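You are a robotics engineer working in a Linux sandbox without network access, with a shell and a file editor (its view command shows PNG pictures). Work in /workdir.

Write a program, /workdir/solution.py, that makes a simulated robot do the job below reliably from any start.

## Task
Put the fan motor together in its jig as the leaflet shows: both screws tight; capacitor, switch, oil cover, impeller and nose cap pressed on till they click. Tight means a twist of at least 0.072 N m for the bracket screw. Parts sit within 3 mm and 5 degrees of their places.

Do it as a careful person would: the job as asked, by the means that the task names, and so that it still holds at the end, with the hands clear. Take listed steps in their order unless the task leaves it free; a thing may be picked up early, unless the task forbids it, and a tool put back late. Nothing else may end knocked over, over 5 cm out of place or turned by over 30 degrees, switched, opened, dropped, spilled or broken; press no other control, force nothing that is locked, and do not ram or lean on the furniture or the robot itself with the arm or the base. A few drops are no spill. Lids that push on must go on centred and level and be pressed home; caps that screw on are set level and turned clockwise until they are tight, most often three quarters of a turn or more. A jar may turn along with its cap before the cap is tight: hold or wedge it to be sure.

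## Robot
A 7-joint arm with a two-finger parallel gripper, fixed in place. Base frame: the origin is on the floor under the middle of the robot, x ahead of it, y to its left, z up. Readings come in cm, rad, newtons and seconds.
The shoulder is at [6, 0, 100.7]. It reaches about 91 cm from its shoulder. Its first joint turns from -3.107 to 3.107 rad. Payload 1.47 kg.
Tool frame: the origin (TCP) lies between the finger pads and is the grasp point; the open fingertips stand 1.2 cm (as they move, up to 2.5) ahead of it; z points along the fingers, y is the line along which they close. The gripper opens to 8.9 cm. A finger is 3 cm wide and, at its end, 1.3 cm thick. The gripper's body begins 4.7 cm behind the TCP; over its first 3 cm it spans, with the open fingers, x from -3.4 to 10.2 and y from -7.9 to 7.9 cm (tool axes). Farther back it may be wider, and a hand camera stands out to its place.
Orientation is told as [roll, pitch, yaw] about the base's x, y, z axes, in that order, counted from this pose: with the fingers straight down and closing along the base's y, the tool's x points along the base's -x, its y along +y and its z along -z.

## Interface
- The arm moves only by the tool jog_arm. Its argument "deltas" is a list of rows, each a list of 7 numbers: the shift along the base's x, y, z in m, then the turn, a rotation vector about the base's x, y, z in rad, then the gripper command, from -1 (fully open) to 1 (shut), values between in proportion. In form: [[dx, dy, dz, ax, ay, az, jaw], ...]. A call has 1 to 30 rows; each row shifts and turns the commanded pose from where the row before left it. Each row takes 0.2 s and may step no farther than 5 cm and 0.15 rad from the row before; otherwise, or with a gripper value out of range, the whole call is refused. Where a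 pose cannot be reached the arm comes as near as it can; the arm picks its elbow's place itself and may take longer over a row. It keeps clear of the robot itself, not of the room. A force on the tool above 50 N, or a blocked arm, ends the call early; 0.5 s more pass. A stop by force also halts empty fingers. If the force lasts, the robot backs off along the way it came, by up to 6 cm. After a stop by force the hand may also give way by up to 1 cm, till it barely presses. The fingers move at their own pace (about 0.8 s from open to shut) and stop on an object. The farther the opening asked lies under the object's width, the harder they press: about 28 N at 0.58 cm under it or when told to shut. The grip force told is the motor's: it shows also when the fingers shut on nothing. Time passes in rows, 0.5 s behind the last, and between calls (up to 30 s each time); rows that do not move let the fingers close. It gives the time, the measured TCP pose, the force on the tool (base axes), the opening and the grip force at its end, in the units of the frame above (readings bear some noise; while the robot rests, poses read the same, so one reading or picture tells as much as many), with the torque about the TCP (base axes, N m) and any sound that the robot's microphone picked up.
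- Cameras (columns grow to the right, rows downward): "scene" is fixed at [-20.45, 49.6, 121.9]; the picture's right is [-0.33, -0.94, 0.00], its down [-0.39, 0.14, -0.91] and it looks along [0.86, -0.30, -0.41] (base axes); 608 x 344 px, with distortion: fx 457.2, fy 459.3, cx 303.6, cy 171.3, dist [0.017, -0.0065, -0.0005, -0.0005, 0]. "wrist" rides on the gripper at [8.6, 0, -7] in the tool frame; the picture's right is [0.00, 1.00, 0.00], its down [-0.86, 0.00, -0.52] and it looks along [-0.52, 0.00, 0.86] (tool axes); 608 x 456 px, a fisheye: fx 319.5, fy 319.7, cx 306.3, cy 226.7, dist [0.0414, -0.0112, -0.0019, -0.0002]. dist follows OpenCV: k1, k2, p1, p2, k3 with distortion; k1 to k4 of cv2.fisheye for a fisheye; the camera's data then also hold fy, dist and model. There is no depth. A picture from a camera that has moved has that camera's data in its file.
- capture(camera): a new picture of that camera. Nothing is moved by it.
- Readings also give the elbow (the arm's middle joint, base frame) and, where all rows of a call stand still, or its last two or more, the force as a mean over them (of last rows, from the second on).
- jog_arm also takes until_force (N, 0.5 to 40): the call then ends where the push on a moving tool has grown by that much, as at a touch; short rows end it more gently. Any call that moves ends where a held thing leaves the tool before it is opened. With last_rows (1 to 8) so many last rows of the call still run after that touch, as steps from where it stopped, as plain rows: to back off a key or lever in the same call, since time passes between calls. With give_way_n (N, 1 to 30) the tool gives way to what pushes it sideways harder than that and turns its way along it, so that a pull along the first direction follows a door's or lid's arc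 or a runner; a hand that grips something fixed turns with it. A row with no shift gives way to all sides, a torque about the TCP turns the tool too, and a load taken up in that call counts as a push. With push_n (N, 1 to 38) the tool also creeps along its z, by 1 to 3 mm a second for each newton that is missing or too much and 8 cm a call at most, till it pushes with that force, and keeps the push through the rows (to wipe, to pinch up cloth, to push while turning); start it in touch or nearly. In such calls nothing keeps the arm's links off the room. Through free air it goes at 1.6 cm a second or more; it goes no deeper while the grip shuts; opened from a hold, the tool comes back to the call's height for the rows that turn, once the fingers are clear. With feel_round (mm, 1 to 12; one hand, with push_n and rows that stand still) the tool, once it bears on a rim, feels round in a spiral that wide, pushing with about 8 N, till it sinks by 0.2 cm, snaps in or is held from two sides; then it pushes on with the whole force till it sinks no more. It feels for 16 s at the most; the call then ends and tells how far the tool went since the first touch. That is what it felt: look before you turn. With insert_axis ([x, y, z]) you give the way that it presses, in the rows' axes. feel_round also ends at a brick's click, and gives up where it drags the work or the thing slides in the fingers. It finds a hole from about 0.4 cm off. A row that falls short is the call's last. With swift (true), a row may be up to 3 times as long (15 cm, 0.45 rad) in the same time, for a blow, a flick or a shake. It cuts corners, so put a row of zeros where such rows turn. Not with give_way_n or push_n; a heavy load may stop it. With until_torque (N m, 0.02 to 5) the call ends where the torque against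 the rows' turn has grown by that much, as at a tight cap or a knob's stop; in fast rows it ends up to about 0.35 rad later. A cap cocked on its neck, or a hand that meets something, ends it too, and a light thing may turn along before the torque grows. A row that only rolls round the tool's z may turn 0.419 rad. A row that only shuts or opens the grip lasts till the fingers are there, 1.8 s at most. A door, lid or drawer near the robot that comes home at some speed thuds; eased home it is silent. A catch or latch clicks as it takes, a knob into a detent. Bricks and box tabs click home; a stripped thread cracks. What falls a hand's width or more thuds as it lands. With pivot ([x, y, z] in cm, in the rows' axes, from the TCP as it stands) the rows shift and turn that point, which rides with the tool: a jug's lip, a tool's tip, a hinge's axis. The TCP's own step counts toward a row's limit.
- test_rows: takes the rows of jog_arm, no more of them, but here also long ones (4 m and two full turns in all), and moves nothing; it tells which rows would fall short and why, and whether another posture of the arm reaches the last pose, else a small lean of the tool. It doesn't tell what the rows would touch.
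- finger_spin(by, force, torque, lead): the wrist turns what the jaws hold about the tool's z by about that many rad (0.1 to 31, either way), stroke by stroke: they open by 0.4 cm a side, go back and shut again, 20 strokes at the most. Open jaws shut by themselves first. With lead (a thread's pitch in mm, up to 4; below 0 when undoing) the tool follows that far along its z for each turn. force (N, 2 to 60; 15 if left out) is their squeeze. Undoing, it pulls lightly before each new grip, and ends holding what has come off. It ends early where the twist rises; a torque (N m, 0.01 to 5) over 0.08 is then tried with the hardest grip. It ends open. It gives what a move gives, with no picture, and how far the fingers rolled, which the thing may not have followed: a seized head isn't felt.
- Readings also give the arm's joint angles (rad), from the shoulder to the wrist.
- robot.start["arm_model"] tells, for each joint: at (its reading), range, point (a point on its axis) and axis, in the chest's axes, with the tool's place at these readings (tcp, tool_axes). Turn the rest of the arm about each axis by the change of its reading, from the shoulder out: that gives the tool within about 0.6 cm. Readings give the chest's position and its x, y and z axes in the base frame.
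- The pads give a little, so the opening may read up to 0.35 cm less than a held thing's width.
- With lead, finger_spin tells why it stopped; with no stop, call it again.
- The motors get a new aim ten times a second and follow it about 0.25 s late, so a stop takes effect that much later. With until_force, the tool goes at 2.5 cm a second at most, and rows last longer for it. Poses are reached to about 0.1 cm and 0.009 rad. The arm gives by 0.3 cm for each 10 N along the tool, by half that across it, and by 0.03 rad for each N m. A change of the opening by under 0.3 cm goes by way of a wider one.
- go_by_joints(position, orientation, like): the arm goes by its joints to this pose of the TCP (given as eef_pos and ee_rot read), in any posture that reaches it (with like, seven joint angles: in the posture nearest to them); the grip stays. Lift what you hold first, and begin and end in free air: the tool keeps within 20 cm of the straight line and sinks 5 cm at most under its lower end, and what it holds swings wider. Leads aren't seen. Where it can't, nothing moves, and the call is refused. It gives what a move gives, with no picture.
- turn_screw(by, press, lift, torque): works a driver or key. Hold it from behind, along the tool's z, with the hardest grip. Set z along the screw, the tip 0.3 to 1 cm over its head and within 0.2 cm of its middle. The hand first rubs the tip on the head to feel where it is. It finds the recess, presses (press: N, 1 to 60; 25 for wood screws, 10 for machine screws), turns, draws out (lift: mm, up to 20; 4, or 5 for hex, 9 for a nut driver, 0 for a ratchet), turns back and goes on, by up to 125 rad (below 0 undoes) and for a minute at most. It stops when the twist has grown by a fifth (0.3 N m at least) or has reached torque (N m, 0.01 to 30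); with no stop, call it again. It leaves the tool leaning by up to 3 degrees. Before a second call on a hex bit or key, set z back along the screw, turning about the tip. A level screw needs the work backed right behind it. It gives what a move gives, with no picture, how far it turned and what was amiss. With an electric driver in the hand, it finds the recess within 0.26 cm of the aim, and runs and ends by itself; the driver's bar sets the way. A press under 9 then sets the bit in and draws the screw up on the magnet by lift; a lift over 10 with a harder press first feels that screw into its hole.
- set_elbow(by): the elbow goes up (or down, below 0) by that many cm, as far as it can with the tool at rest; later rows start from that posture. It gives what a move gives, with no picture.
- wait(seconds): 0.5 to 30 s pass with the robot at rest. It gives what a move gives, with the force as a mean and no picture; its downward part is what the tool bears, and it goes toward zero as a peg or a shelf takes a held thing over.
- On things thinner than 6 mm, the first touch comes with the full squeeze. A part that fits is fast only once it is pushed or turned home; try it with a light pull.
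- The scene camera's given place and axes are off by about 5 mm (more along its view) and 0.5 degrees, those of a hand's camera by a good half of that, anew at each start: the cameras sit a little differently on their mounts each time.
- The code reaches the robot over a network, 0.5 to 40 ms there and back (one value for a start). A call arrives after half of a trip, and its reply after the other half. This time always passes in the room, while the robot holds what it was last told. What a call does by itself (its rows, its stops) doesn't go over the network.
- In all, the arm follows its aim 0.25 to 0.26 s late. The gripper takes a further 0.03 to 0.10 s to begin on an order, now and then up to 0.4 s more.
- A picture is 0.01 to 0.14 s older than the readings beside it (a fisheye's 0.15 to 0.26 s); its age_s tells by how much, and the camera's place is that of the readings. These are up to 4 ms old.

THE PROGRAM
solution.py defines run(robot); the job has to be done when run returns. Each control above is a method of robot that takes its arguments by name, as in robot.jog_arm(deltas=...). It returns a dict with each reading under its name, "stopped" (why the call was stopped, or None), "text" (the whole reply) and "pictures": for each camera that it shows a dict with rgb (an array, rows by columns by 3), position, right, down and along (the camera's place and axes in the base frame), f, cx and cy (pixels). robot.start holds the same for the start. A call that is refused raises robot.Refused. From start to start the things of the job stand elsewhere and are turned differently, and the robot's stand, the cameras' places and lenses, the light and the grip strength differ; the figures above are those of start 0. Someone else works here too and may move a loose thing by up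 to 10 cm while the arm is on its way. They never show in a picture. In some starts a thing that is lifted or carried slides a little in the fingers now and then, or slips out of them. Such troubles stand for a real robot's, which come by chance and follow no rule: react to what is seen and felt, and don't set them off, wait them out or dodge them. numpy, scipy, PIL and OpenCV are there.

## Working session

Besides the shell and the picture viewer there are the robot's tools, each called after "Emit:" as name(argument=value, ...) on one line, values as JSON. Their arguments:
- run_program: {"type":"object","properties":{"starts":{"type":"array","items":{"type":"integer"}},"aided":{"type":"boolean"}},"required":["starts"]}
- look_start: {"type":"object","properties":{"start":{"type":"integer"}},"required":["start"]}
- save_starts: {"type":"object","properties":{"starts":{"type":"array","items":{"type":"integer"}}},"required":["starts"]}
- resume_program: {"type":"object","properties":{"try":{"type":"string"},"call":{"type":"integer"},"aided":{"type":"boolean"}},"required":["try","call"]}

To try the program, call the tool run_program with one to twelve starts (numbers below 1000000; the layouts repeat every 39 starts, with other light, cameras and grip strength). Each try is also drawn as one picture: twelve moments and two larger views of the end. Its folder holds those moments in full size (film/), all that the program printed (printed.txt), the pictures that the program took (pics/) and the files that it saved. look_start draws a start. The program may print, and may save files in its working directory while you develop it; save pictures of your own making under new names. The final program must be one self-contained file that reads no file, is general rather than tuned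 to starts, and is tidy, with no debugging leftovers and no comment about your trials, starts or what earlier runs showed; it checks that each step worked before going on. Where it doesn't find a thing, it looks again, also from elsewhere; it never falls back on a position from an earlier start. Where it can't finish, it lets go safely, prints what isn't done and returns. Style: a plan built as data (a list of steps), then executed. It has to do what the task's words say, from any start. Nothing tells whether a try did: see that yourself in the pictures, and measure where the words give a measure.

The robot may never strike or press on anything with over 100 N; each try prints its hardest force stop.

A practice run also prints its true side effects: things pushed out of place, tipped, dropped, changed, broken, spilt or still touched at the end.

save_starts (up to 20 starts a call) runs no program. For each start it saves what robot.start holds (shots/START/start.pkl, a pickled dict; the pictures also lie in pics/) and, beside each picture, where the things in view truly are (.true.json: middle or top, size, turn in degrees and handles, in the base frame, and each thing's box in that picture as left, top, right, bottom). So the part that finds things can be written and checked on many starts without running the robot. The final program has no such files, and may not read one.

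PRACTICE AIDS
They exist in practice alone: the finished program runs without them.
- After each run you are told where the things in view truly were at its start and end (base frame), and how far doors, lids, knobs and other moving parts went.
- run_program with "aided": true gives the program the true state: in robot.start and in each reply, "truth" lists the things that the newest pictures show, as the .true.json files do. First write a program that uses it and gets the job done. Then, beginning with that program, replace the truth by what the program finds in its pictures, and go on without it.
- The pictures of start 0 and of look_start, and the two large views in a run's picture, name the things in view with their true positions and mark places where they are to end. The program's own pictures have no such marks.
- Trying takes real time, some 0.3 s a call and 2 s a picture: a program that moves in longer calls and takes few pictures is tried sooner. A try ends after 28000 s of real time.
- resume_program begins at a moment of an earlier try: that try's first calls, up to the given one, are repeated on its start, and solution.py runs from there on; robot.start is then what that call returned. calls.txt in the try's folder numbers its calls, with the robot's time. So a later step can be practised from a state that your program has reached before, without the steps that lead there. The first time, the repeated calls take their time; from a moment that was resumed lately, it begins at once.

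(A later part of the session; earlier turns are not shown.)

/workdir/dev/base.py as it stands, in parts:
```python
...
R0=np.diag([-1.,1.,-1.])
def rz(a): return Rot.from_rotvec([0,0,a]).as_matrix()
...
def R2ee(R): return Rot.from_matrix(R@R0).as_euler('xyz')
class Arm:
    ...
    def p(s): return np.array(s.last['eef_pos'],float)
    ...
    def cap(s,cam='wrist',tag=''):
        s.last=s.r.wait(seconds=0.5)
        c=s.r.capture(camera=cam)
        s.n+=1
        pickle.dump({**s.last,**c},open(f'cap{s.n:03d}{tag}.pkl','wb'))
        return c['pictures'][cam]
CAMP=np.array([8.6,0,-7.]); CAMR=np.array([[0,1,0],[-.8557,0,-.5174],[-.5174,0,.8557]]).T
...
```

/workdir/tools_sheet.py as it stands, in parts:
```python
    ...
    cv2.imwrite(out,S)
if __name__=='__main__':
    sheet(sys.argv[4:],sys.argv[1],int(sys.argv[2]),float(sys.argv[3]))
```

View /workdir/runs/006_start3/film.png

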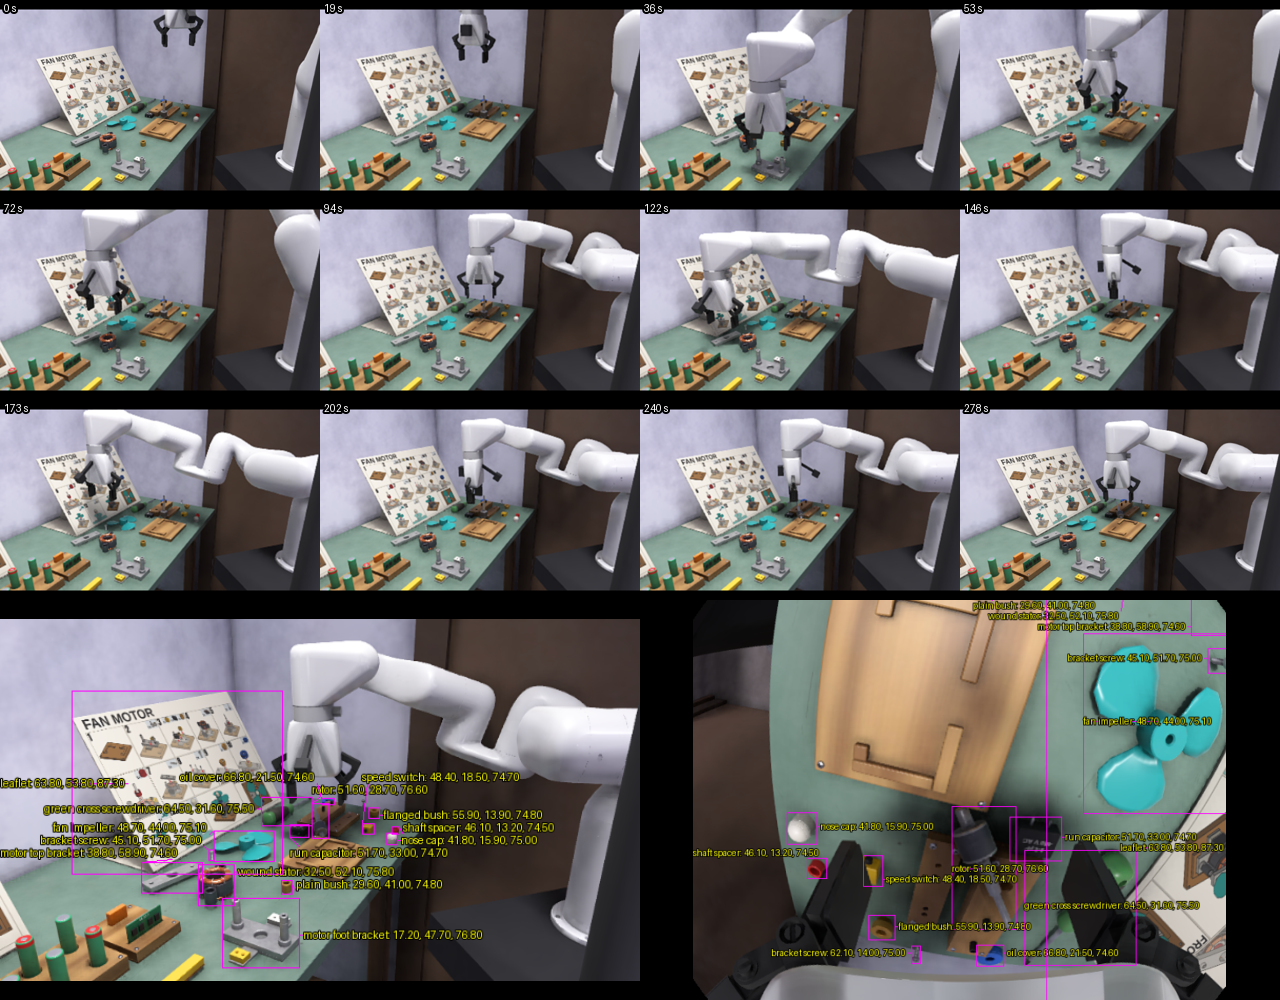

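```bash
cd /workdir; cat > tools_caps.py <<'E'
import sys,pickle,cv2,numpy as np,os
def sheet(files,out,cols=2,scale=1.5,crop=None):
    ims=[]
    for f in files:
        d=pickle.load(open(f,'rb')); p=d['pictures'] if 'pictures' in d else {'w':d}
        i=list(p.values())[-1]['rgb'][:,:,::-1].copy()
        if crop: i=i[crop[1]:crop[3],crop[0]:crop[2]]
        i=cv2.resize(i,None,fx=scale,fy=scale,interpolation=cv2.INTER_CUBIC)
        cv2.putText(i,os.path.basename(f),(3,14),0,0.5,(0,255,255),1); ims.append(i)
    h=max(i.shape[0] for i in ims); w=max(i.shape[1] for i in ims)
    S=np.zeros(((len(ims)+cols-1)//cols*h,cols*w,3),np.uint8)
    for k,i in enumerate(ims): S[k//cols*h:k//cols*h+i.shape[0],k%cols*w:k%cols*w+i.shape[1]]=i
    cv2.imwrite(out,S)
if __name__=='__main__':
    crop=None if sys.argv[4]=='-' else tuple(map(int,sys.argv[4].split(',')))
    sheet(sys.argv[5:],sys.argv[1],int(sys.argv[2]),float(sys.argv[3]),crop)
E
python3 tools_caps.py tmp/a.png 2 1.5 - runs/006_start3/cap00[1235]*.pkl; python3 tools_caps.py tmp/b.png 3 1.6 104,60,508,400 runs/006_start3/cap00[6-9]*.pkl runs/006_start3/cap01[0-4]*.pkl
```

```text
(no output)
```

View /workdir/tmp/a.png

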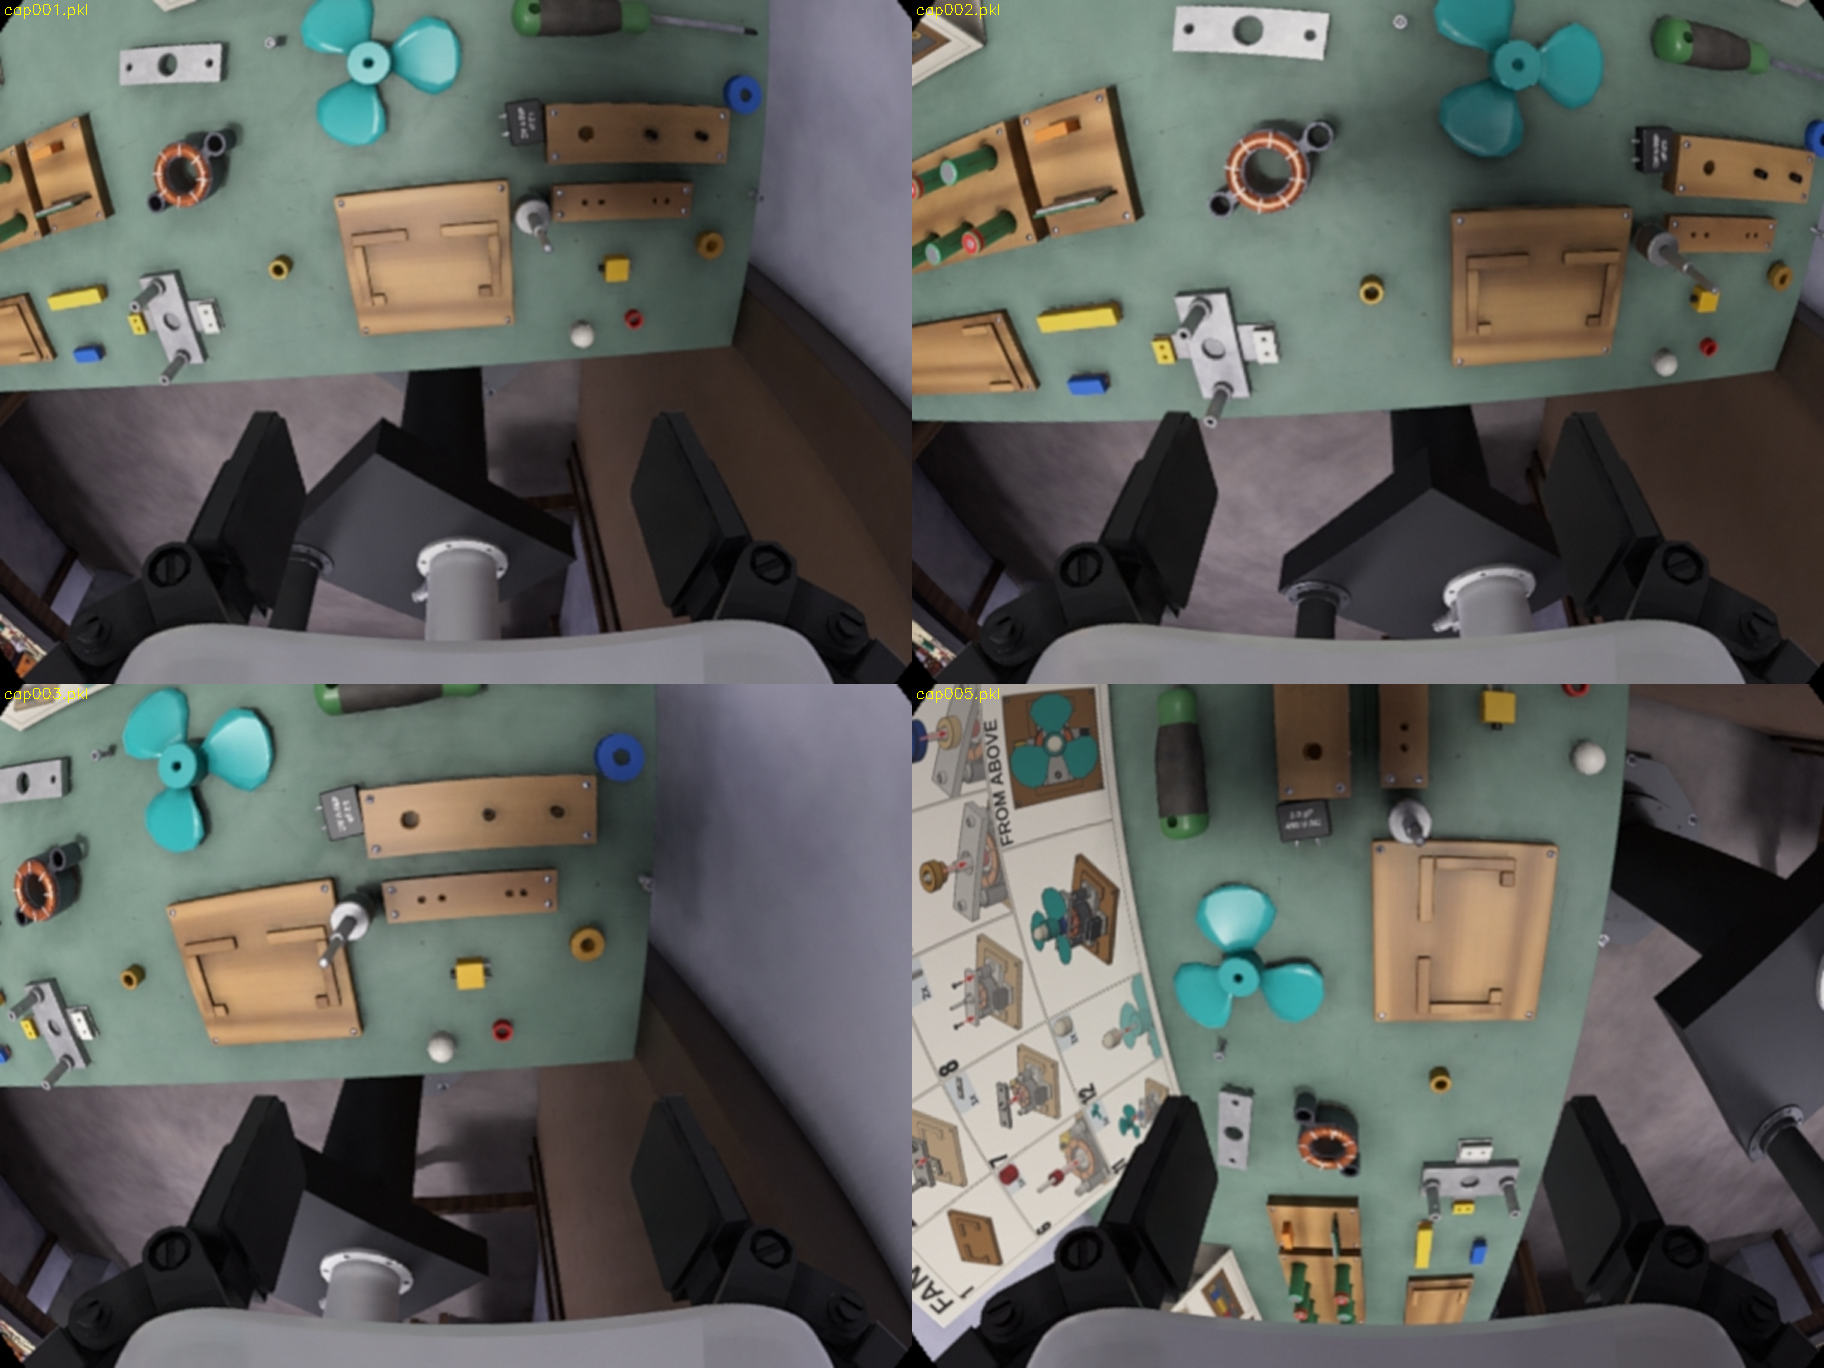

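View /workdir/tmp/b.png

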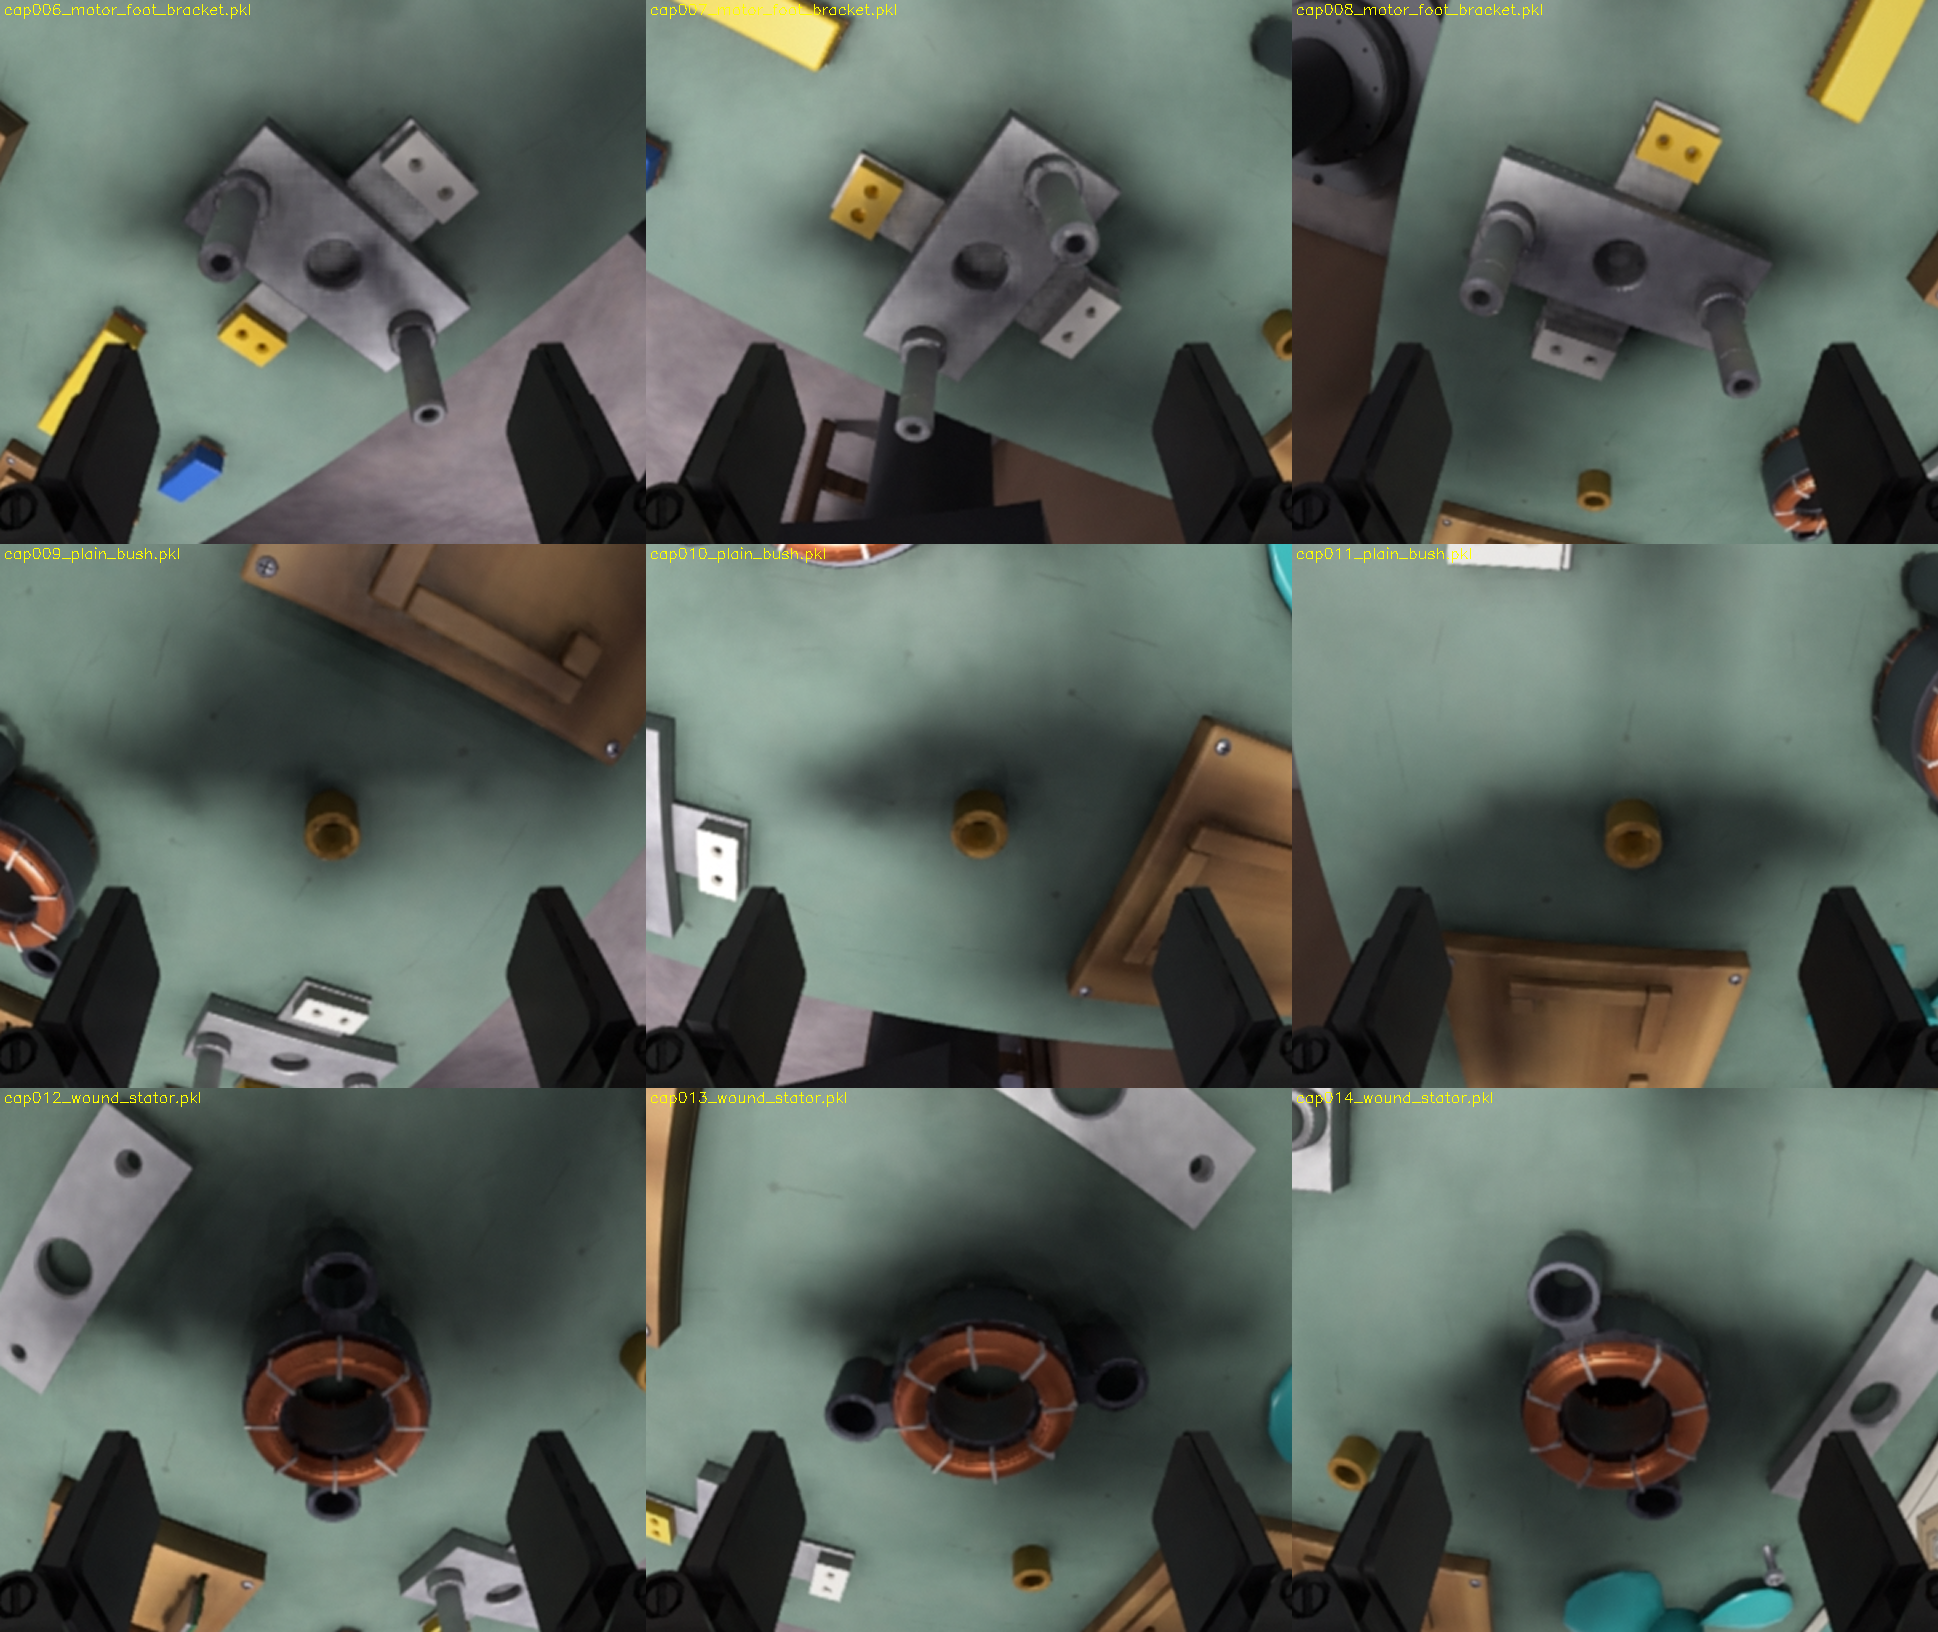

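```bash
cd /workdir; python3 - <<'E'
import importlib
for m in ('numba','torch','sklearn','matplotlib','skimage','mujoco','trimesh','pyflakes'):
    try: importlib.import_module(m); print(m,'yes')
    except Exception as e: print(m,'no')
E
which gcc g++; python3 --version
cat >> dev/base.py <<'E'
class Kin:
    def __init__(s,start):
        m=start['arm_model']; o=np.array(start['chest position'])
        s.at=np.array(m['at']); s.P=np.array(m['point'])+o; s.A=np.array(m['axis']); s.A/=np.linalg.norm(s.A,axis=1)[:,None]
        s.lim=np.array(m['range']); s.tcp=np.array(m['tcp'])+o; s.R=np.array(m['tool_axes']).T
    def fk(s,q):
        R=np.eye(3); t=np.zeros(3); P=[];A=[]
        for i in range(7):
            P.append(R@s.P[i]+t); A.append(R@s.A[i])
            r=Rot.from_rotvec(s.A[i]*(q[i]-s.at[i])).as_matrix()
            t=t+R@(s.P[i]-r@s.P[i]); R=R@r
        return R@s.tcp+t,R@s.R,np.array(P),np.array(A)
    def ik(s,p,R,seed=None):
        az=np.arctan2(p[1],p[0]-6)
        if seed is None:
            psi=np.arctan2(R[1,0],R[0,0])-az; psi=(psi+np.pi)%(2*np.pi)-np.pi
            seed=[az,0.4,0,1.8,0,0.9,-psi]
        q=np.array(seed,float); q[2]=0; free=[0,1,3,4,5,6]
        for _ in range(60):
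            t,Q,P,A=s.fk(q)
            e=np.r_[(p-t)/30,Rot.from_matrix(R@Q.T).as_rotvec()]
            if np.abs(e).max()<1e-4: return q if np.all((q>s.lim[:,0])&(q<s.lim[:,1])) else None
            J=np.c_[np.cross(A,t-P)/30,A].T[:,free]
            d=J.T@np.linalg.solve(J@J.T+1e-4*np.eye(6),e); q[free]+=d*min(1,0.4/np.abs(d).max())
        return None
class Arm2(Arm):
    def __init__(s,robot):
        super().__init__(robot); s.k=Kin(robot.start); s.cp=s.p; s.cR=s.R
    def go(s,p,R=None,jaw=None,step=4.5,turn=0.14,**kw):
        R=s.cR if R is None else R
        if jaw is not None: s.jaw=jaw
        rows=s.rows(p,R,step,turn,p0=s.cp,R_0=s.cR)
        for i in range(0,len(rows),30):
            s.last=s.r.jog_arm(deltas=rows[i:i+30],**kw)
            if s.last['stopped']: 
                print('stopped',s.last['stopped']); s.cp,s.cR=s.p,s.R; return s.last
        s.cp,s.cR=np.array(p,float),R
        return s.last
    def fly(s,p,R,seed=None):
        q=s.k.ik(np.array(p,float),R,seed)
        if q is None: print('no ik',p); return False
        s.last=s.r.go_by_joints(position=[float(x) for x in p],orientation=[float(x) for x in R2ee(R)],like=[float(x) for x in q])
        s.cp,s.cR=np.array(p,float),R
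        if s.last['stopped']: print('fly stopped',s.last['stopped'])
        s.q=q
        return True
    def err(s): return np.round(s.p-s.cp,2),np.round(Rot.from_matrix(s.R@s.cR.T).as_rotvec(),3)
def down(y): return rz(y)@R0
E
cat dev/base.py > solution.py; cat >> solution.py <<'E'
def run(robot):
    A=Arm2(robot)
    T={}
    for t in robot.start['truth']: T[t['name']]=t
    c=np.array([45.,33.,100.])
    A.fly(c,down(np.arctan2(33,39)+np.pi)); print(A.last['text'],A.q,A.err())
    A.cap(); print(A.err())
    for t in A.last['truth']: T.setdefault(t['name'],t)
    N=['rotor','shaft spacer','motor top bracket','flanged bush','run capacitor','bracket screw','speed switch','oil cover','fan impeller','nose cap']
    L=[T[n]['centre'] for n in N]+[[40,33,75],[53,22,75],[59,26,76]]
    N+=['jig','strip','holder']
    for n,p in zip(N,L):
        p=np.array(p,float)
        az=np.arctan2(p[1],p[0]-6)
        for dy in (-2.0,0,2.0) if n not in('oil cover',) else (1.2,2.0,2.7):
            R=down(az+np.pi+dy)
            q=p+R[:,0]*(-1.5); q[2]=91
            near=np.hypot(*(q[:2]-np.array(T['rotor']['centre'][:2])))<14
            if not A.fly(q,R): continue
            e0=A.err()
            q[2]=max(p[2]+5,80.5) if not near else 87
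            A.go(q,R)
            e1=A.err()
            A.cap(tag='_'+n.replace(' ','_'))
            print(n,dy,A.last['time'],e0,e1,A.err(),np.round(A.last['joint angles']-A.q,2))
            q[2]=91; A.go(q,R)
    A.fly([25,38,90],down(np.pi+1.1))
    for j in (-0.6,-0.2,0.2,0.5,0.8,1.0):
        A.go(A.cp,jaw=j); A.go(A.cp); A.cap(tag='_jaw'); print(j,A.last['gripper_width'],A.last['finger_force'])
    A.fly([27,36,90],down(np.pi+1.1))
    A.go([27,36,79])
    r=A.go([27,36,74],until_force=3,step=0.2); print(r['text'])
    print(robot.wait(seconds=1)['text'])
    A.go([27,36,79])
    for d in (0.02,0.02,0.05,0.05,-0.05,-0.05,-0.1,0.1,0.2):
        A.go(A.cp+[d,d,d]); print(d,A.err())
    A.go([27,36,90])
E
```

```text
numba no
torch no
sklearn no
matplotlib no
skimage no
mujoco yes
trimesh no
pyflakes no
Python 3.13.15which: no gcc in (/usr/local/sbin:/usr/local/bin:/usr/sbin:/usr/bin:/sbin:/bin)
which: no g++ in (/usr/local/sbin:/usr/local/bin:/usr/sbin:/usr/bin:/sbin:/bin)
```

Emit:
run_program(starts=[3], aided=true)

```text
start 3: the program ran to its end; ended at 306 s after 238 calls; force stops 1, the hardest at 61 N; side effects: none; picture: runs/007_start3/film.png
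truly, at the start (base frame, cm): motor foot bracket middle [17.2, 47.7, 76.8], turned 44.0 degrees; plain bush middle [29.6, 41.0, 74.8], turned -93.0 degrees; wound stator middle [32.5, 52.1, 75.8], turned -18.0 degrees; rotor middle [47.1, 28.0, 79.3], turned 175.0 degrees; shaft spacer middle [46.1, 13.2, 74.5], turned 61.0 degrees; motor top bracket middle [38.8, 58.9, 74.6], turned 121.0 degrees; flanged bush middle [55.9, 13.9, 74.8], turned 103.0 degrees; run capacitor middle [51.7, 33.0, 74.7], turned 50.0 degrees; bracket screw middle [45.1, 51.7, 75.0], turned 1.0 degrees; speed switch middle [48.4, 18.5, 74.7], turned 45.0 degrees; oil cover middle [66.8, 21.5, 74.6], turned -51.0 degrees; fan impeller middle [48.7, 44.0, 75.1], turned -45.0 degrees; nose cap middle [41.8, 15.9, 75.0], turned 18.0 degrees; green cross screwdriver middle [64.5, 31.6, 75.5], turned -45.0 degrees; leaflet middle [63.8, 53.8, 87.3], turned -46.0 degrees
truly, at the end (base frame, cm): motor foot bracket middle [17.2, 47.7, 76.8], turned 44.0 degrees; plain bush middle [29.6, 41.0, 74.8], turned -93.0 degrees; wound stator middle [32.5, 52.1, 75.8], turned -18.0 degrees; rotor middle [47.1, 28.0, 79.3], turned 175.0 degrees; shaft spacer middle [46.1, 13.2, 74.5], turned 61.0 degrees; motor top bracket middle [38.8, 58.9, 74.6], turned 121.0 degrees; flanged bush middle [55.9, 13.9, 74.8], turned 103.0 degrees; run capacitor middle [51.7, 33.0, 74.7], turned 50.0 degrees; bracket screw middle [45.1, 51.7, 75.0], turned 1.0 degrees; bracket screw middle [62.1, 14.0, 75.0], turned 152.0 degrees; speed switch middle [48.4, 18.5, 74.7], turned 45.0 degrees; oil cover middle [66.8, 21.5, 74.6], turned -51.0 degrees; fan impeller middle [48.7, 44.0, 75.1], turned -45.0 degrees;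 nose cap middle [41.8, 15.9, 75.0], turned 18.0 degrees; protection card middle [22.2, 62.7, 76.3], turned -45.0 degrees; yellow link bar middle [11.7, 59.0, 74.8], turned -45.0 degrees
, 0.05, 0.05]), array([0.002, 0.002, 0.001])) (array([-0.08, -0.04, -0.07]), array([0.002, 0.003, 0.001])) (array([-0.06,  0.02,  0.03]), array([0.004, 0.002, 0.001])) [ 0.01  0.04 -0.01  0.05  0.01 -0.09 -0.01]
holder 0 261.6 (array([0.03, 0.07, 0.08]), array([0.002, 0.001, 0.003])) (array([-0.06, -0.02, -0.11]), array([0.001, 0.003, 0.002])) (array([-0.04, -0.07, -0.06]), array([0.002, 0.001, 0.002])) [-0.03  0.05  0.03  0.05 -0.01 -0.1   0.01]
holder 2.0 268.0 (array([ 0.03,  0.02, -0.1 ]), array([-0.002,  0.001,  0.004])) (array([0.07, 0.02, 0.17]), array([ 0.   , -0.003,  0.002])) (array([ 0.05, -0.  , -0.06]), array([-0.002,  0.001,  0.001])) [-0.02  0.05  0.02  0.05 -0.01 -0.09  0.01]
-0.6 7.09 0.1
-0.2 5.27 0.0
0.2 3.6 0.0
0.5 2.22 0.1
0.8 0.81 0.0
1.0 0.0 22.8
stopped stopped in row 14: the force on the tool changed by as much as was asked; the commanded pose now lies on the row's line, as far along as the tool got
time: 294.9
eef_pos: [26.98, 35.94, 76.45]
ee_rot: [-0.002, 0.004, -2.039]
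wrist_force: [-0.7, 0.2, 0.5]
ft_torque: [-0.02, -0.01, -0.04]
gripper_width: 0.0
finger_force: 23.2
joint angles: [1.007, 0.222, 0.033, 2.45, -0.012, 0.468, -0.054]
elbow: [12.01, 10.27, 128.1]
joints allow a turn about the tool's z of: [3.84, -3.84]
chest position: [0.01, 0.01, 100.69]
chest axes: [[1.0, 0.0, 0.0], [0.0, 1.0, 0.0], [0.0, 0.0, 1.0]]
stops so far: 7, the hardest at 61 N
stopped in row 14: the force on the tool changed by as much as was asked; the commanded pose now lies on the row's line, as far along as the tool got
time: 296.4
eef_pos: [26.97, 35.93, 76.45]
ee_rot: [-0.002, 0.004, -2.039]
wrist_force: [-0.1, -0.3, 0.6]
mean force: [-0.24, -0.11, 0.24]
ft_torque: [0.0, 0.01, 0.01]
gripper_width: 0.0
finger_force: 22.7
joint angles: [1.007, 0.22, 0.033, 2.452, -0.01, 0.466, -0.054]
elbow: [12.25, 9.87, 128.21]
chest position: [0.01, 0.01, 100.69]
chest axes: [[1.0, 0.0, 0.0], [0.0, 1.0, 0.0], [0.0, 0.0, 1.0]]
stops so far: 7, the hardest at 61 N
0.02 (array([ 0.  , -0.05, -0.01]), array([0., 0., 0.]))
0.02 (array([-0.01, -0.  , -0.04]), array([0., 0., 0.]))
0.05 (array([-0.01,  0.07,  0.01]), array([0., 0., 0.]))
0.05 (array([ 0.04, -0.03,  0.07]), array([0., 0., 0.]))
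-0.05 (array([-0.03,  0.08,  0.12]), array([0., 0., 0.]))
-0.05 (array([-0.13,  0.06,  0.16]), array([0., 0., 0.]))
-0.1 (array([-0.03,  0.05,  0.03]), array([0., 0., 0.]))
0.1 (array([-0.12,  0.08,  0.05]), array([0., 0., 0.]))
0.2 (array([0.06, 0.13, 0.06]), array([0., 0., 0.]))
```

```bash
cd /workdir; sed -e 's/array//g' runs/007_start3/printed.txt | head -70 | cut -c1-230
```

```text
time: 3.5
eef_pos: [44.99, 33.06, 100.03]
ee_rot: [0.0, -0.002, -2.442]
wrist_force: [-0.2, 0.4, -0.1]
ft_torque: [-0.02, 0.0, -0.05]
gripper_width: 8.87
finger_force: 0.0
joint angles: [0.656, 0.12, 0.049, 1.799, -0.005, 1.223, 0.007]
elbow: [12.99, 5.48, 129.16]
chest position: [0.01, 0.01, 100.69]
chest axes: [[1.0, 0.0, 0.0], [0.0, 1.0, 0.0], [0.0, 0.0, 1.0]] [ 7.02093956e-01  1.17272352e-01  0.00000000e+00  1.80436883e+00
  3.57857928e-05  1.22006485e+00 -3.02867107e-04] (([-0.01,  0.06,  0.03]), ([-0.001,  0.002, -0.003]))
(([-0.01,  0.05,  0.05]), ([-0.001,  0.002, -0.001]))
rotor -2.0 9.4 (([-0.06,  0.02,  0.04]), ([-0.001, -0.004,  0.002])) (([-0.09, -0.06,  0.1 ]), ([-0.001, -0.004,  0.004])) (([-0.13, -0.08,  0.05]), ([-0.001, -0.004,  0.004])) [-0.    0.05  0.    0.06 -0.01 -0.11  0.  ]
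rotor 0 15.1 (([-0.03, -0.07,  0.01]), ([-0.002, -0.001,  0.002])) (([-0.01, -0.01,  0.09]), ([-0.003,  0.001,  0.002])) (([-0.02, -0.02,  0.1 ]), ([-0.002, -0.001,  0.002])) [-0.01  0.06  0.01  0.05 -0.01 -0.11  0.  ]
rotor 2.0 22.2 (([-0.  ,  0.05, -0.06]), ([ 0.002, -0.001, -0.   ])) (([-0.01,  0.15,  0.13]), ([ 0.,  0., -0.])) (([-0.  ,  0.15,  0.16]), ([ 0.002, -0.001, -0.   ])) [-0.05  0.06  0.05  0.05 -0.02 -0.1   0.02]
shaft spacer -2.0 30.2 (([-0.01,  0.02,  0.  ]), ([-0.   , -0.004,  0.001])) (([0.16, 0.08, 0.02]), ([-0.   , -0.002,  0.001])) (([ 0.09,  0.05, -0.04]), ([-0.   , -0.004,  0.001])) [ 0.09  0.07 -0.09  0.05 -0.   -0.12  0.  ]
shaft spacer 0 36.1 (([ 0.  ,  0.01, -0.02]), ([ 0.003, -0.001, -0.   ])) (([ 0.12, -0.23,  0.13]), ([ 0.002,  0.001, -0.002])) (([ 0.11, -0.24,  0.03]), ([ 0.001, -0.002, -0.002])) [ 0.04  0.22 -0.05  0.11  0.01 -0.33 -0.01]
shaft spacer 2.0 42.5 (([ 0.04,  0.04, -0.02]), ([0.   , 0.   , 0.004])) (([-0.02,  0.03,  0.16]), ([-0.001,  0.001,  0.002])) (([-0.06,  0.02,  0.16]), ([0.   , 0.   , 0.002])) [ 0.13  0.21 -0.13  0.11  0.03 -0.31 -0.02]
motor top bracket -2.0 51.3 (([0.04, 0.  , 0.01]), ([-0.004, -0.   ,  0.004])) (([-0.01, -0.12, -0.1 ]), ([-0.003,  0.   ,  0.002])) (([ 0.02, -0.08, -0.03]), ([-0.002, -0.001,  0.002])) [-0.    0.08  0.    0.16 -0.   -0.24 -0.  ]
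motor top bracket 0 57.9 (([0.04, 0.01, 0.02]), ([ 0.003, -0.004,  0.004])) (([-0.05,  0.  ,  0.05]), ([ 0.001, -0.003,  0.004])) (([-0.05,  0.02,  0.07]), ([ 0.001, -0.003,  0.004])) [-0.02  0.1   0.03  0.13 -0.03 -0.24  0.01]
motor top bracket 2.0 65.8 (([0.  , 0.01, 0.03]), ([0.   , 0.002, 0.002])) (([-0.07, -0.01,  0.07]), ([ 0.004, -0.   ,  0.002])) (([-0.1 , -0.05, -0.14]), ([0.   , 0.002, 0.002])) [-0.04  0.08  0.06  0.17 -0.05 -0.25  0.02]
flanged bush -2.0 74.4 (([ 0.05,  1.24, -0.02]), ([-0.027,  0.022,  0.048])) (([-0.02,  0.37,  0.49]), ([-0.026, -0.014, -0.013])) (([-0.04,  0.39,  0.48]), ([-0.023, -0.013, -0.012])) [ 0.06  0.16 -0.05  0.1  -0.01 -0.26  0.04]
fly stopped the force on the tool passed its limit at 61 N (the readings are from after the stop); the commanded pose is now the measured one
flanged bush 0 79.3 (([-0.61,  2.6 , -0.72]), ([ 0.05 , -0.079, -1.69 ])) (([-0.55,  2.73, -0.74]), ([ 0.033, -0.072, -1.669])) (([-0.56,  2.71, -0.76]), ([ 0.032, -0.076, -1.667])) [ 0.08  0.17 -0.02  0.14 -0.08 -0.37  1.8 ]
stopped stopped in row 2: the arm was blocked; the commanded pose is now the measured one
flanged bush 2.0 87.4 (([-0.16,  0.21,  0.04]), ([-0.   , -0.003,  0.008])) (([0., 0., 0.]), ([0., 0., 0.])) (([0.03, 0.  , 0.03]), ([-0.002, -0.001, -0.   ])) [-0.05  0.02  0.07  0.02 -0.02 -0.05  0.01]
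run capacitor -2.0 95.9 (([ 0.01, -0.01, -0.01]), ([0.002, 0.002, 0.003])) (([ 0.09,  0.12, -0.06]), ([0.002, 0.002, 0.003])) (([ 0.09,  0.12, -0.07]), ([0.002, 0.002, 0.003])) [ 0.03  0.05 -0.04  0.04  0.02 -0.1  -0.02]
run capacitor 0 102.2 (([-0.02, -0.01, -0.1 ]), ([-0.002, -0.001, -0.003])) (([0.14, 0.05, 0.04]), ([ 0.001, -0.002, -0.001])) (([ 0.08,  0.01, -0.05]), ([ 0.001, -0.002, -0.001])) [ 0.    0.05 -0.    0.05  0.   -0.1   0.  ]
run capacitor 2.0 108.7 (([ 0.01, -0.03, -0.11]), ([ 0.001,  0.003, -0.002])) (([-0.12, -0.12,  0.09]), ([ 0.001,  0.003, -0.004])) (([-0.13, -0.12,  0.08]), ([ 0.001,  0.003, -0.004])) [-0.01  0.04  0.01  0.06 -0.   -0.1   0.  ]
bracket screw -2.0 117.0 (([0.  , 0.04, 0.05]), ([-0.002, -0.   ,  0.   ])) (([-0.02,  0.11, -0.02]), ([-0.004,  0.003,  0.001])) (([0.02, 0.15, 0.  ]), ([-0.003,  0.001,  0.001])) [ 0.01  0.11 -0.02  0.11  0.02 -0.22 -0.01]
bracket screw 0 125.6 (([-0.01, -0.01, -0.02]), ([0., 0., 0.])) (([ 0.06, -0.  ,  0.19]), ([0., 0., 0.])) (([0.08, 0.01, 0.22]), ([0., 0., 0.])) [-0.02  0.12  0.02  0.11 -0.01 -0.23  0.01]
bracket screw 2.0 132.1 (([0.02, 0.06, 0.09]), ([0.   , 0.001, 0.   ])) (([0.2 , 0.13, 0.44]), ([ 0.   ,  0.001, -0.002])) (([0.12, 0.08, 0.29]), ([ 0.   ,  0.001, -0.002])) [-0.01  0.11  0.01  0.12 -0.01 -0.22  0.01]
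speed switch -2.0 140.4 (([ 0.08, -0.01,  0.06]), ([ 0.002, -0.   ,  0.002])) (([-0.05,  0.04,  0.07]), ([0.002, 0.002, 0.004])) (([-0.04,  0.05,  0.1 ]), ([ 0.002, -0.   ,  0.004])) [ 0.11  0.06 -0.11  0.05  0.02 -0.11 -0.02]
speed switch 0 146.7 (([-0.03,  0.01, -0.07]), ([-0.001,  0.002, -0.001])) (([-0.06, -0.05,  0.03]), ([-0.001,  0.002, -0.001])) (([-0.1 , -0.06,  0.01]), ([-0.001,  0.002, -0.001])) [ 0.06  0.06 -0.07  0.05  0.   -0.12 -0.  ]
speed switch 2.0 152.3 (([-0.02, -0.04,  0.  ]), ([ 0.003,  0.   , -0.001])) (([ 0.  , -0.13,  0.03]), ([ 0.001,  0.001, -0.003])) (([-0.01, -0.13,  0.02]), ([ 0.003,  0.   , -0.003])) [ 0.02  0.06 -0.02  0.05  0.01 -0.11 -0.01]
fly stopped the arm was blocked; the commanded pose is now the measured one
stopped stopped in row 2: the arm was blocked; the commanded pose is now the measured one
oil cover 1.2 156.5 (([-4.36,  0.08,  0.64]), ([-0.   ,  0.005,  0.246])) (([0., 0., 0.]), ([0., 0., 0.])) (([0.  , 0.  , 0.01]), ([0., 0., 0.])) [ 0.03 -0.15 -0.    0.25  0.   -0.1  -0.22]
stopped stopped in row 2: the arm was blocked; the commanded pose is now the measured one
fly stopped the arm was blocked; the commanded pose is now the measured one
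oil cover 2.0 160.8 (([-3.83,  0.56, -0.23]), ([ 0.001,  0.005, -0.474])) (([-3.75,  0.51, -0.39]), ([ 0.001,  0.005, -0.476])) (([-3.74,  0.53, -0.3 ]), ([ 0.002,  0.003, -0.476])) [ 0.01 -0.    0.02  0.33 -0.01 -0.32  0.51]
stopped stopped in row 2: the arm was blocked; the commanded pose is now the measured one
oil cover 2.7 166.0 (([ 0.03,  0.06, -0.01]), ([ 0.002, -0.   ,  0.003])) (([-0.01, -0.03, -0.07]), ([ 0.004, -0.002,  0.001])) (([-0.06, -0.04, -0.18]), ([ 0.004, -0.   ,  0.001])) [-0.02  0.1   0.02  0.14 -0.02 -0.24  0.01]
fan impeller -2.0 175.5 (([-0.04,  0.02,  0.  ]), ([-0.001, -0.003, -0.001])) (([-0.16, -0.09,  0.06]), ([-0.001, -0.003, -0.001])) (([-0.19, -0.14,  0.02]), ([-0.001, -0.003, -0.001])) [ 0.02  0.12 -0.02  0.12  0.01 -0.24 -0.01]
fan impeller 0 181.9 (([ 0.01,  0.01, -0.06]), ([ 0.003, -0.003, -0.004])) (([-0.06, -0.07,  0.17]), ([ 0.003, -0.003, -0.004])) (([-0.08, -0.13,  0.1 ]), ([ 0.004, -0.001, -0.004])) [-0.04  0.13  0.04  0.12 -0.03 -0.25  0.02]
fan impeller 2.0 188.4 (([ 0.02,  0.01, -0.08]), ([-0.002,  0.001, -0.001])) (([0.11, 0.03, 0.17]), ([ 0.   ,  0.   , -0.003])) (([-0.05, -0.03,  0.06]), ([-0.002,  0.001, -0.003])) [-0.05  0.12  0.06  0.11 -0.05 -0.23  0.03]
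nose cap -2.0 196.8 (([-0.02, -0.01, -0.04]), ([ 0.002, -0.004,  0.004])) (([ 0.08,  0.15, -0.12]), ([ 0.   ,  0.002, -0.003])) (([ 0.08,  0.15, -0.09]), ([ 0.   ,  0.   , -0.003])) [-0.02  0.08  0.02  0.05  0.   -0.13  0.  ]
nose cap 0 202.7 (([-0.05,  0.02, -0.07]), ([ 0.003, -0.001, -0.001])) (([ 0.04, -0.14, -0.09]), ([ 0.002,  0.001, -0.001])) (([-0.02, -0.17, -0.1 ]), ([ 0.003, -0.001, -0.001])) [ 0.01  0.24 -0.02  0.12  0.   -0.36 -0.  ]
nose cap 2.0 208.6 (([ 0.03,  0.01, -0.09]), ([-0.   ,  0.006,  0.003])) (([-0.08, -0.14, -0.04]), ([0.   , 0.   , 0.003])) (([-0.08, -0.14, -0.04]), ([ 0.002, -0.001,  0.003])) [ 0.05  0.07 -0.05  0.06 -0.01 -0.13  0.  ]
jig -2.0 216.4 (([-0.03,  0.05, -0.07]), ([-0.001,  0.004,  0.003])) (([ 0.17, -0.02,  0.02]), ([0.001, 0.004, 0.003])) (([ 0.08, -0.06, -0.03]), ([0.001, 0.004, 0.003])) [-0.05  0.06  0.05  0.05 -0.01 -0.11 -0.  ]
jig 0 222.0 (([-0.03,  0.04, -0.04]), ([-0.001, -0.001, -0.001])) (([-0.12,  0.01,  0.1 ]), ([-0.001, -0.001, -0.001])) (([-0.16, -0.03,  0.05]), ([-0.001, -0.001, -0.002])) [-0.13  0.06  0.13  0.06 -0.02 -0.11  0.02]
jig 2.0 227.8 (([ 0.  ,  0.  , -0.08]), ([-0.001,  0.004, -0.001])) (([ 0.06, -0.01, -0.07]), ([-0.001,  0.004, -0.003])) (([-0.01,  0.  , -0.07]), ([-0.001,  0.004, -0.003])) [-0.04  0.06  0.04  0.05 -0.01 -0.11  0.01]
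strip -2.0 236.5 (([-0.01,  0.02,  0.01]), ([0.002, 0.   , 0.001])) (([ 0.  ,  0.16, -0.02]), ([0.002, 0.   , 0.001])) (([ 0.  ,  0.15, -0.05]), ([0.002, 0.002, 0.001])) [-0.    0.06  0.    0.05  0.   -0.1   0.  ]
strip 0 242.2 (([-0.01,  0.05,  0.  ]), ([-0.001, -0.003,  0.004])) (([-0.01,  0.07,  0.01]), ([-0.002, -0.001,  0.002])) (([-0.01,  0.08,  0.03]), ([-0.001, -0.003,  0.002])) [-0.01  0.06  0.01  0.05 -0.   -0.11  0.  ]
strip 2.0 247.9 (([-0.01,  0.07,  0.  ]), ([0.003, 0.001, 0.006])) (([ 0.02,  0.01, -0.01]), ([0.002, 0.002, 0.002])) (([0.07, 0.04, 0.09]), ([0.003, 0.001, 0.002])) [-0.05  0.05  0.05  0.05 -0.02 -0.1   0.01]
holder -2.0 255.9 (([0.05, 0.05, 0.05]), ([0.002, 0.002, 0.001])) (([-0.08, -0.04, -0.07]), ([0.002, 0.003, 0.001])) (([-0.06,  0.02,  0.03]), ([0.004, 0.002, 0.001])) [ 0.01  0.04 -0.01  0.05  0.01 -0.09 -0.01]
holder 0 261.6 (([0.03, 0.07, 0.08]), ([0.002, 0.001, 0.003])) (([-0.06, -0.02, -0.11]), ([0.001, 0.003, 0.002])) (([-0.04, -0.07, -0.06]), ([0.002, 0.001, 0.002])) [-0.03  0.05  0.03  0.05 -0.01 -0.1   0.01]
holder 2.0 268.0 (([ 0.03,  0.02, -0.1 ]), ([-0.002,  0.001,  0.004])) (([0.07, 0.02, 0.17]), ([ 0.   , -0.003,  0.002])) (([ 0.05, -0.  , -0.06]), ([-0.002,  0.001,  0.001])) [-0.02  0.05  0.02  0.05 -0.01 -0.09  0.01]
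-0.6 7.09 0.1
-0.2 5.27 0.0
0.2 3.6 0.0
0.5 2.22 0.1
0.8 0.81 0.0
1.0 0.0 22.8
stopped stopped in row 14: the force on the tool changed by as much as was asked; the commanded pose now lies on the row's line, as far along as the tool got
time: 294.9
eef_pos: [26.98, 35.94, 76.45]
ee_rot: [-0.002, 0.004, -2.039]
wrist_force: [-0.7, 0.2, 0.5]
```

View /workdir/runs/007_start3/film.png

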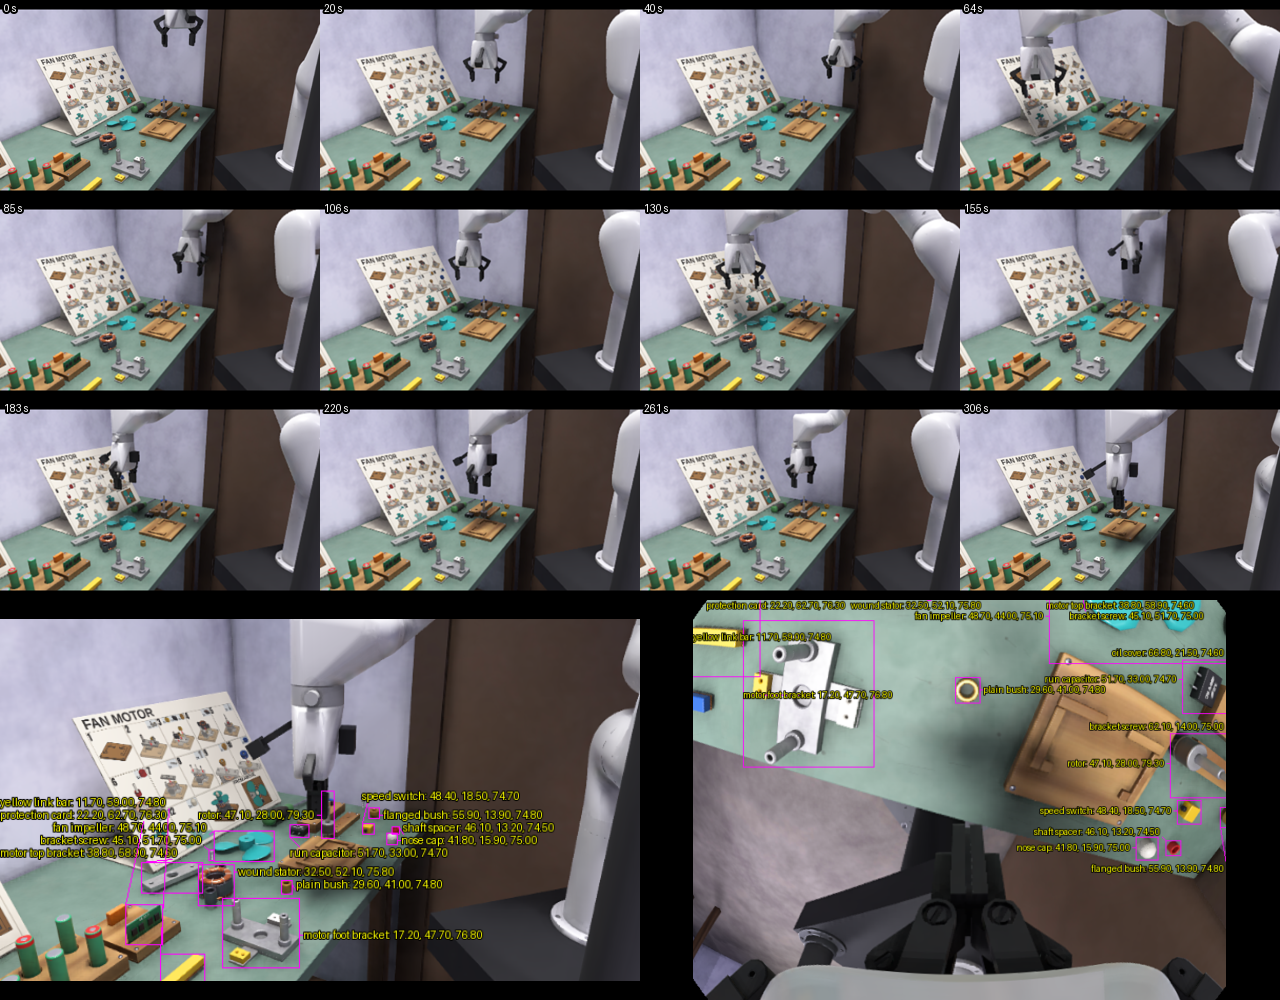

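```bash
cd /workdir; ls runs/007_start3/*.pkl | sed 's/.*cap0//;s/.pkl//' | tr '\n' ' '; R=runs/007_start3; python3 tools_caps.py tmp/a.png 3 2.6 186,110,426,330 $R/cap*rotor* $R/cap*capacitor* $R/cap*switch*;  python3 tools_caps.py tmp/b.png 3 2.0 146,100,466,340 $R/cap*top_b* $R/cap*screw* $R/cap*impel*
```

```text
01 02_rotor 03_rotor 04_rotor 05_shaft_spacer 06_shaft_spacer 07_shaft_spacer 08_motor_top_bracket 09_motor_top_bracket 10_motor_top_bracket 11_flanged_bush 12_flanged_bush 13_flanged_bush 14_run_capacitor 15_run_capacitor 16_run_capacitor 17_bracket_screw 18_bracket_screw 19_bracket_screw 20_speed_switch 21_speed_switch 22_speed_switch 23_oil_cover 24_oil_cover 25_oil_cover 26_fan_impeller 27_fan_impeller 28_fan_impeller 29_nose_cap 30_nose_cap 31_nose_cap 32_jig 33_jig 34_jig 35_strip 36_strip 37_strip 38_holder 39_holder 40_holder 41_jaw 42_jaw 43_jaw 44_jaw 45_jaw 46_jaw 
```

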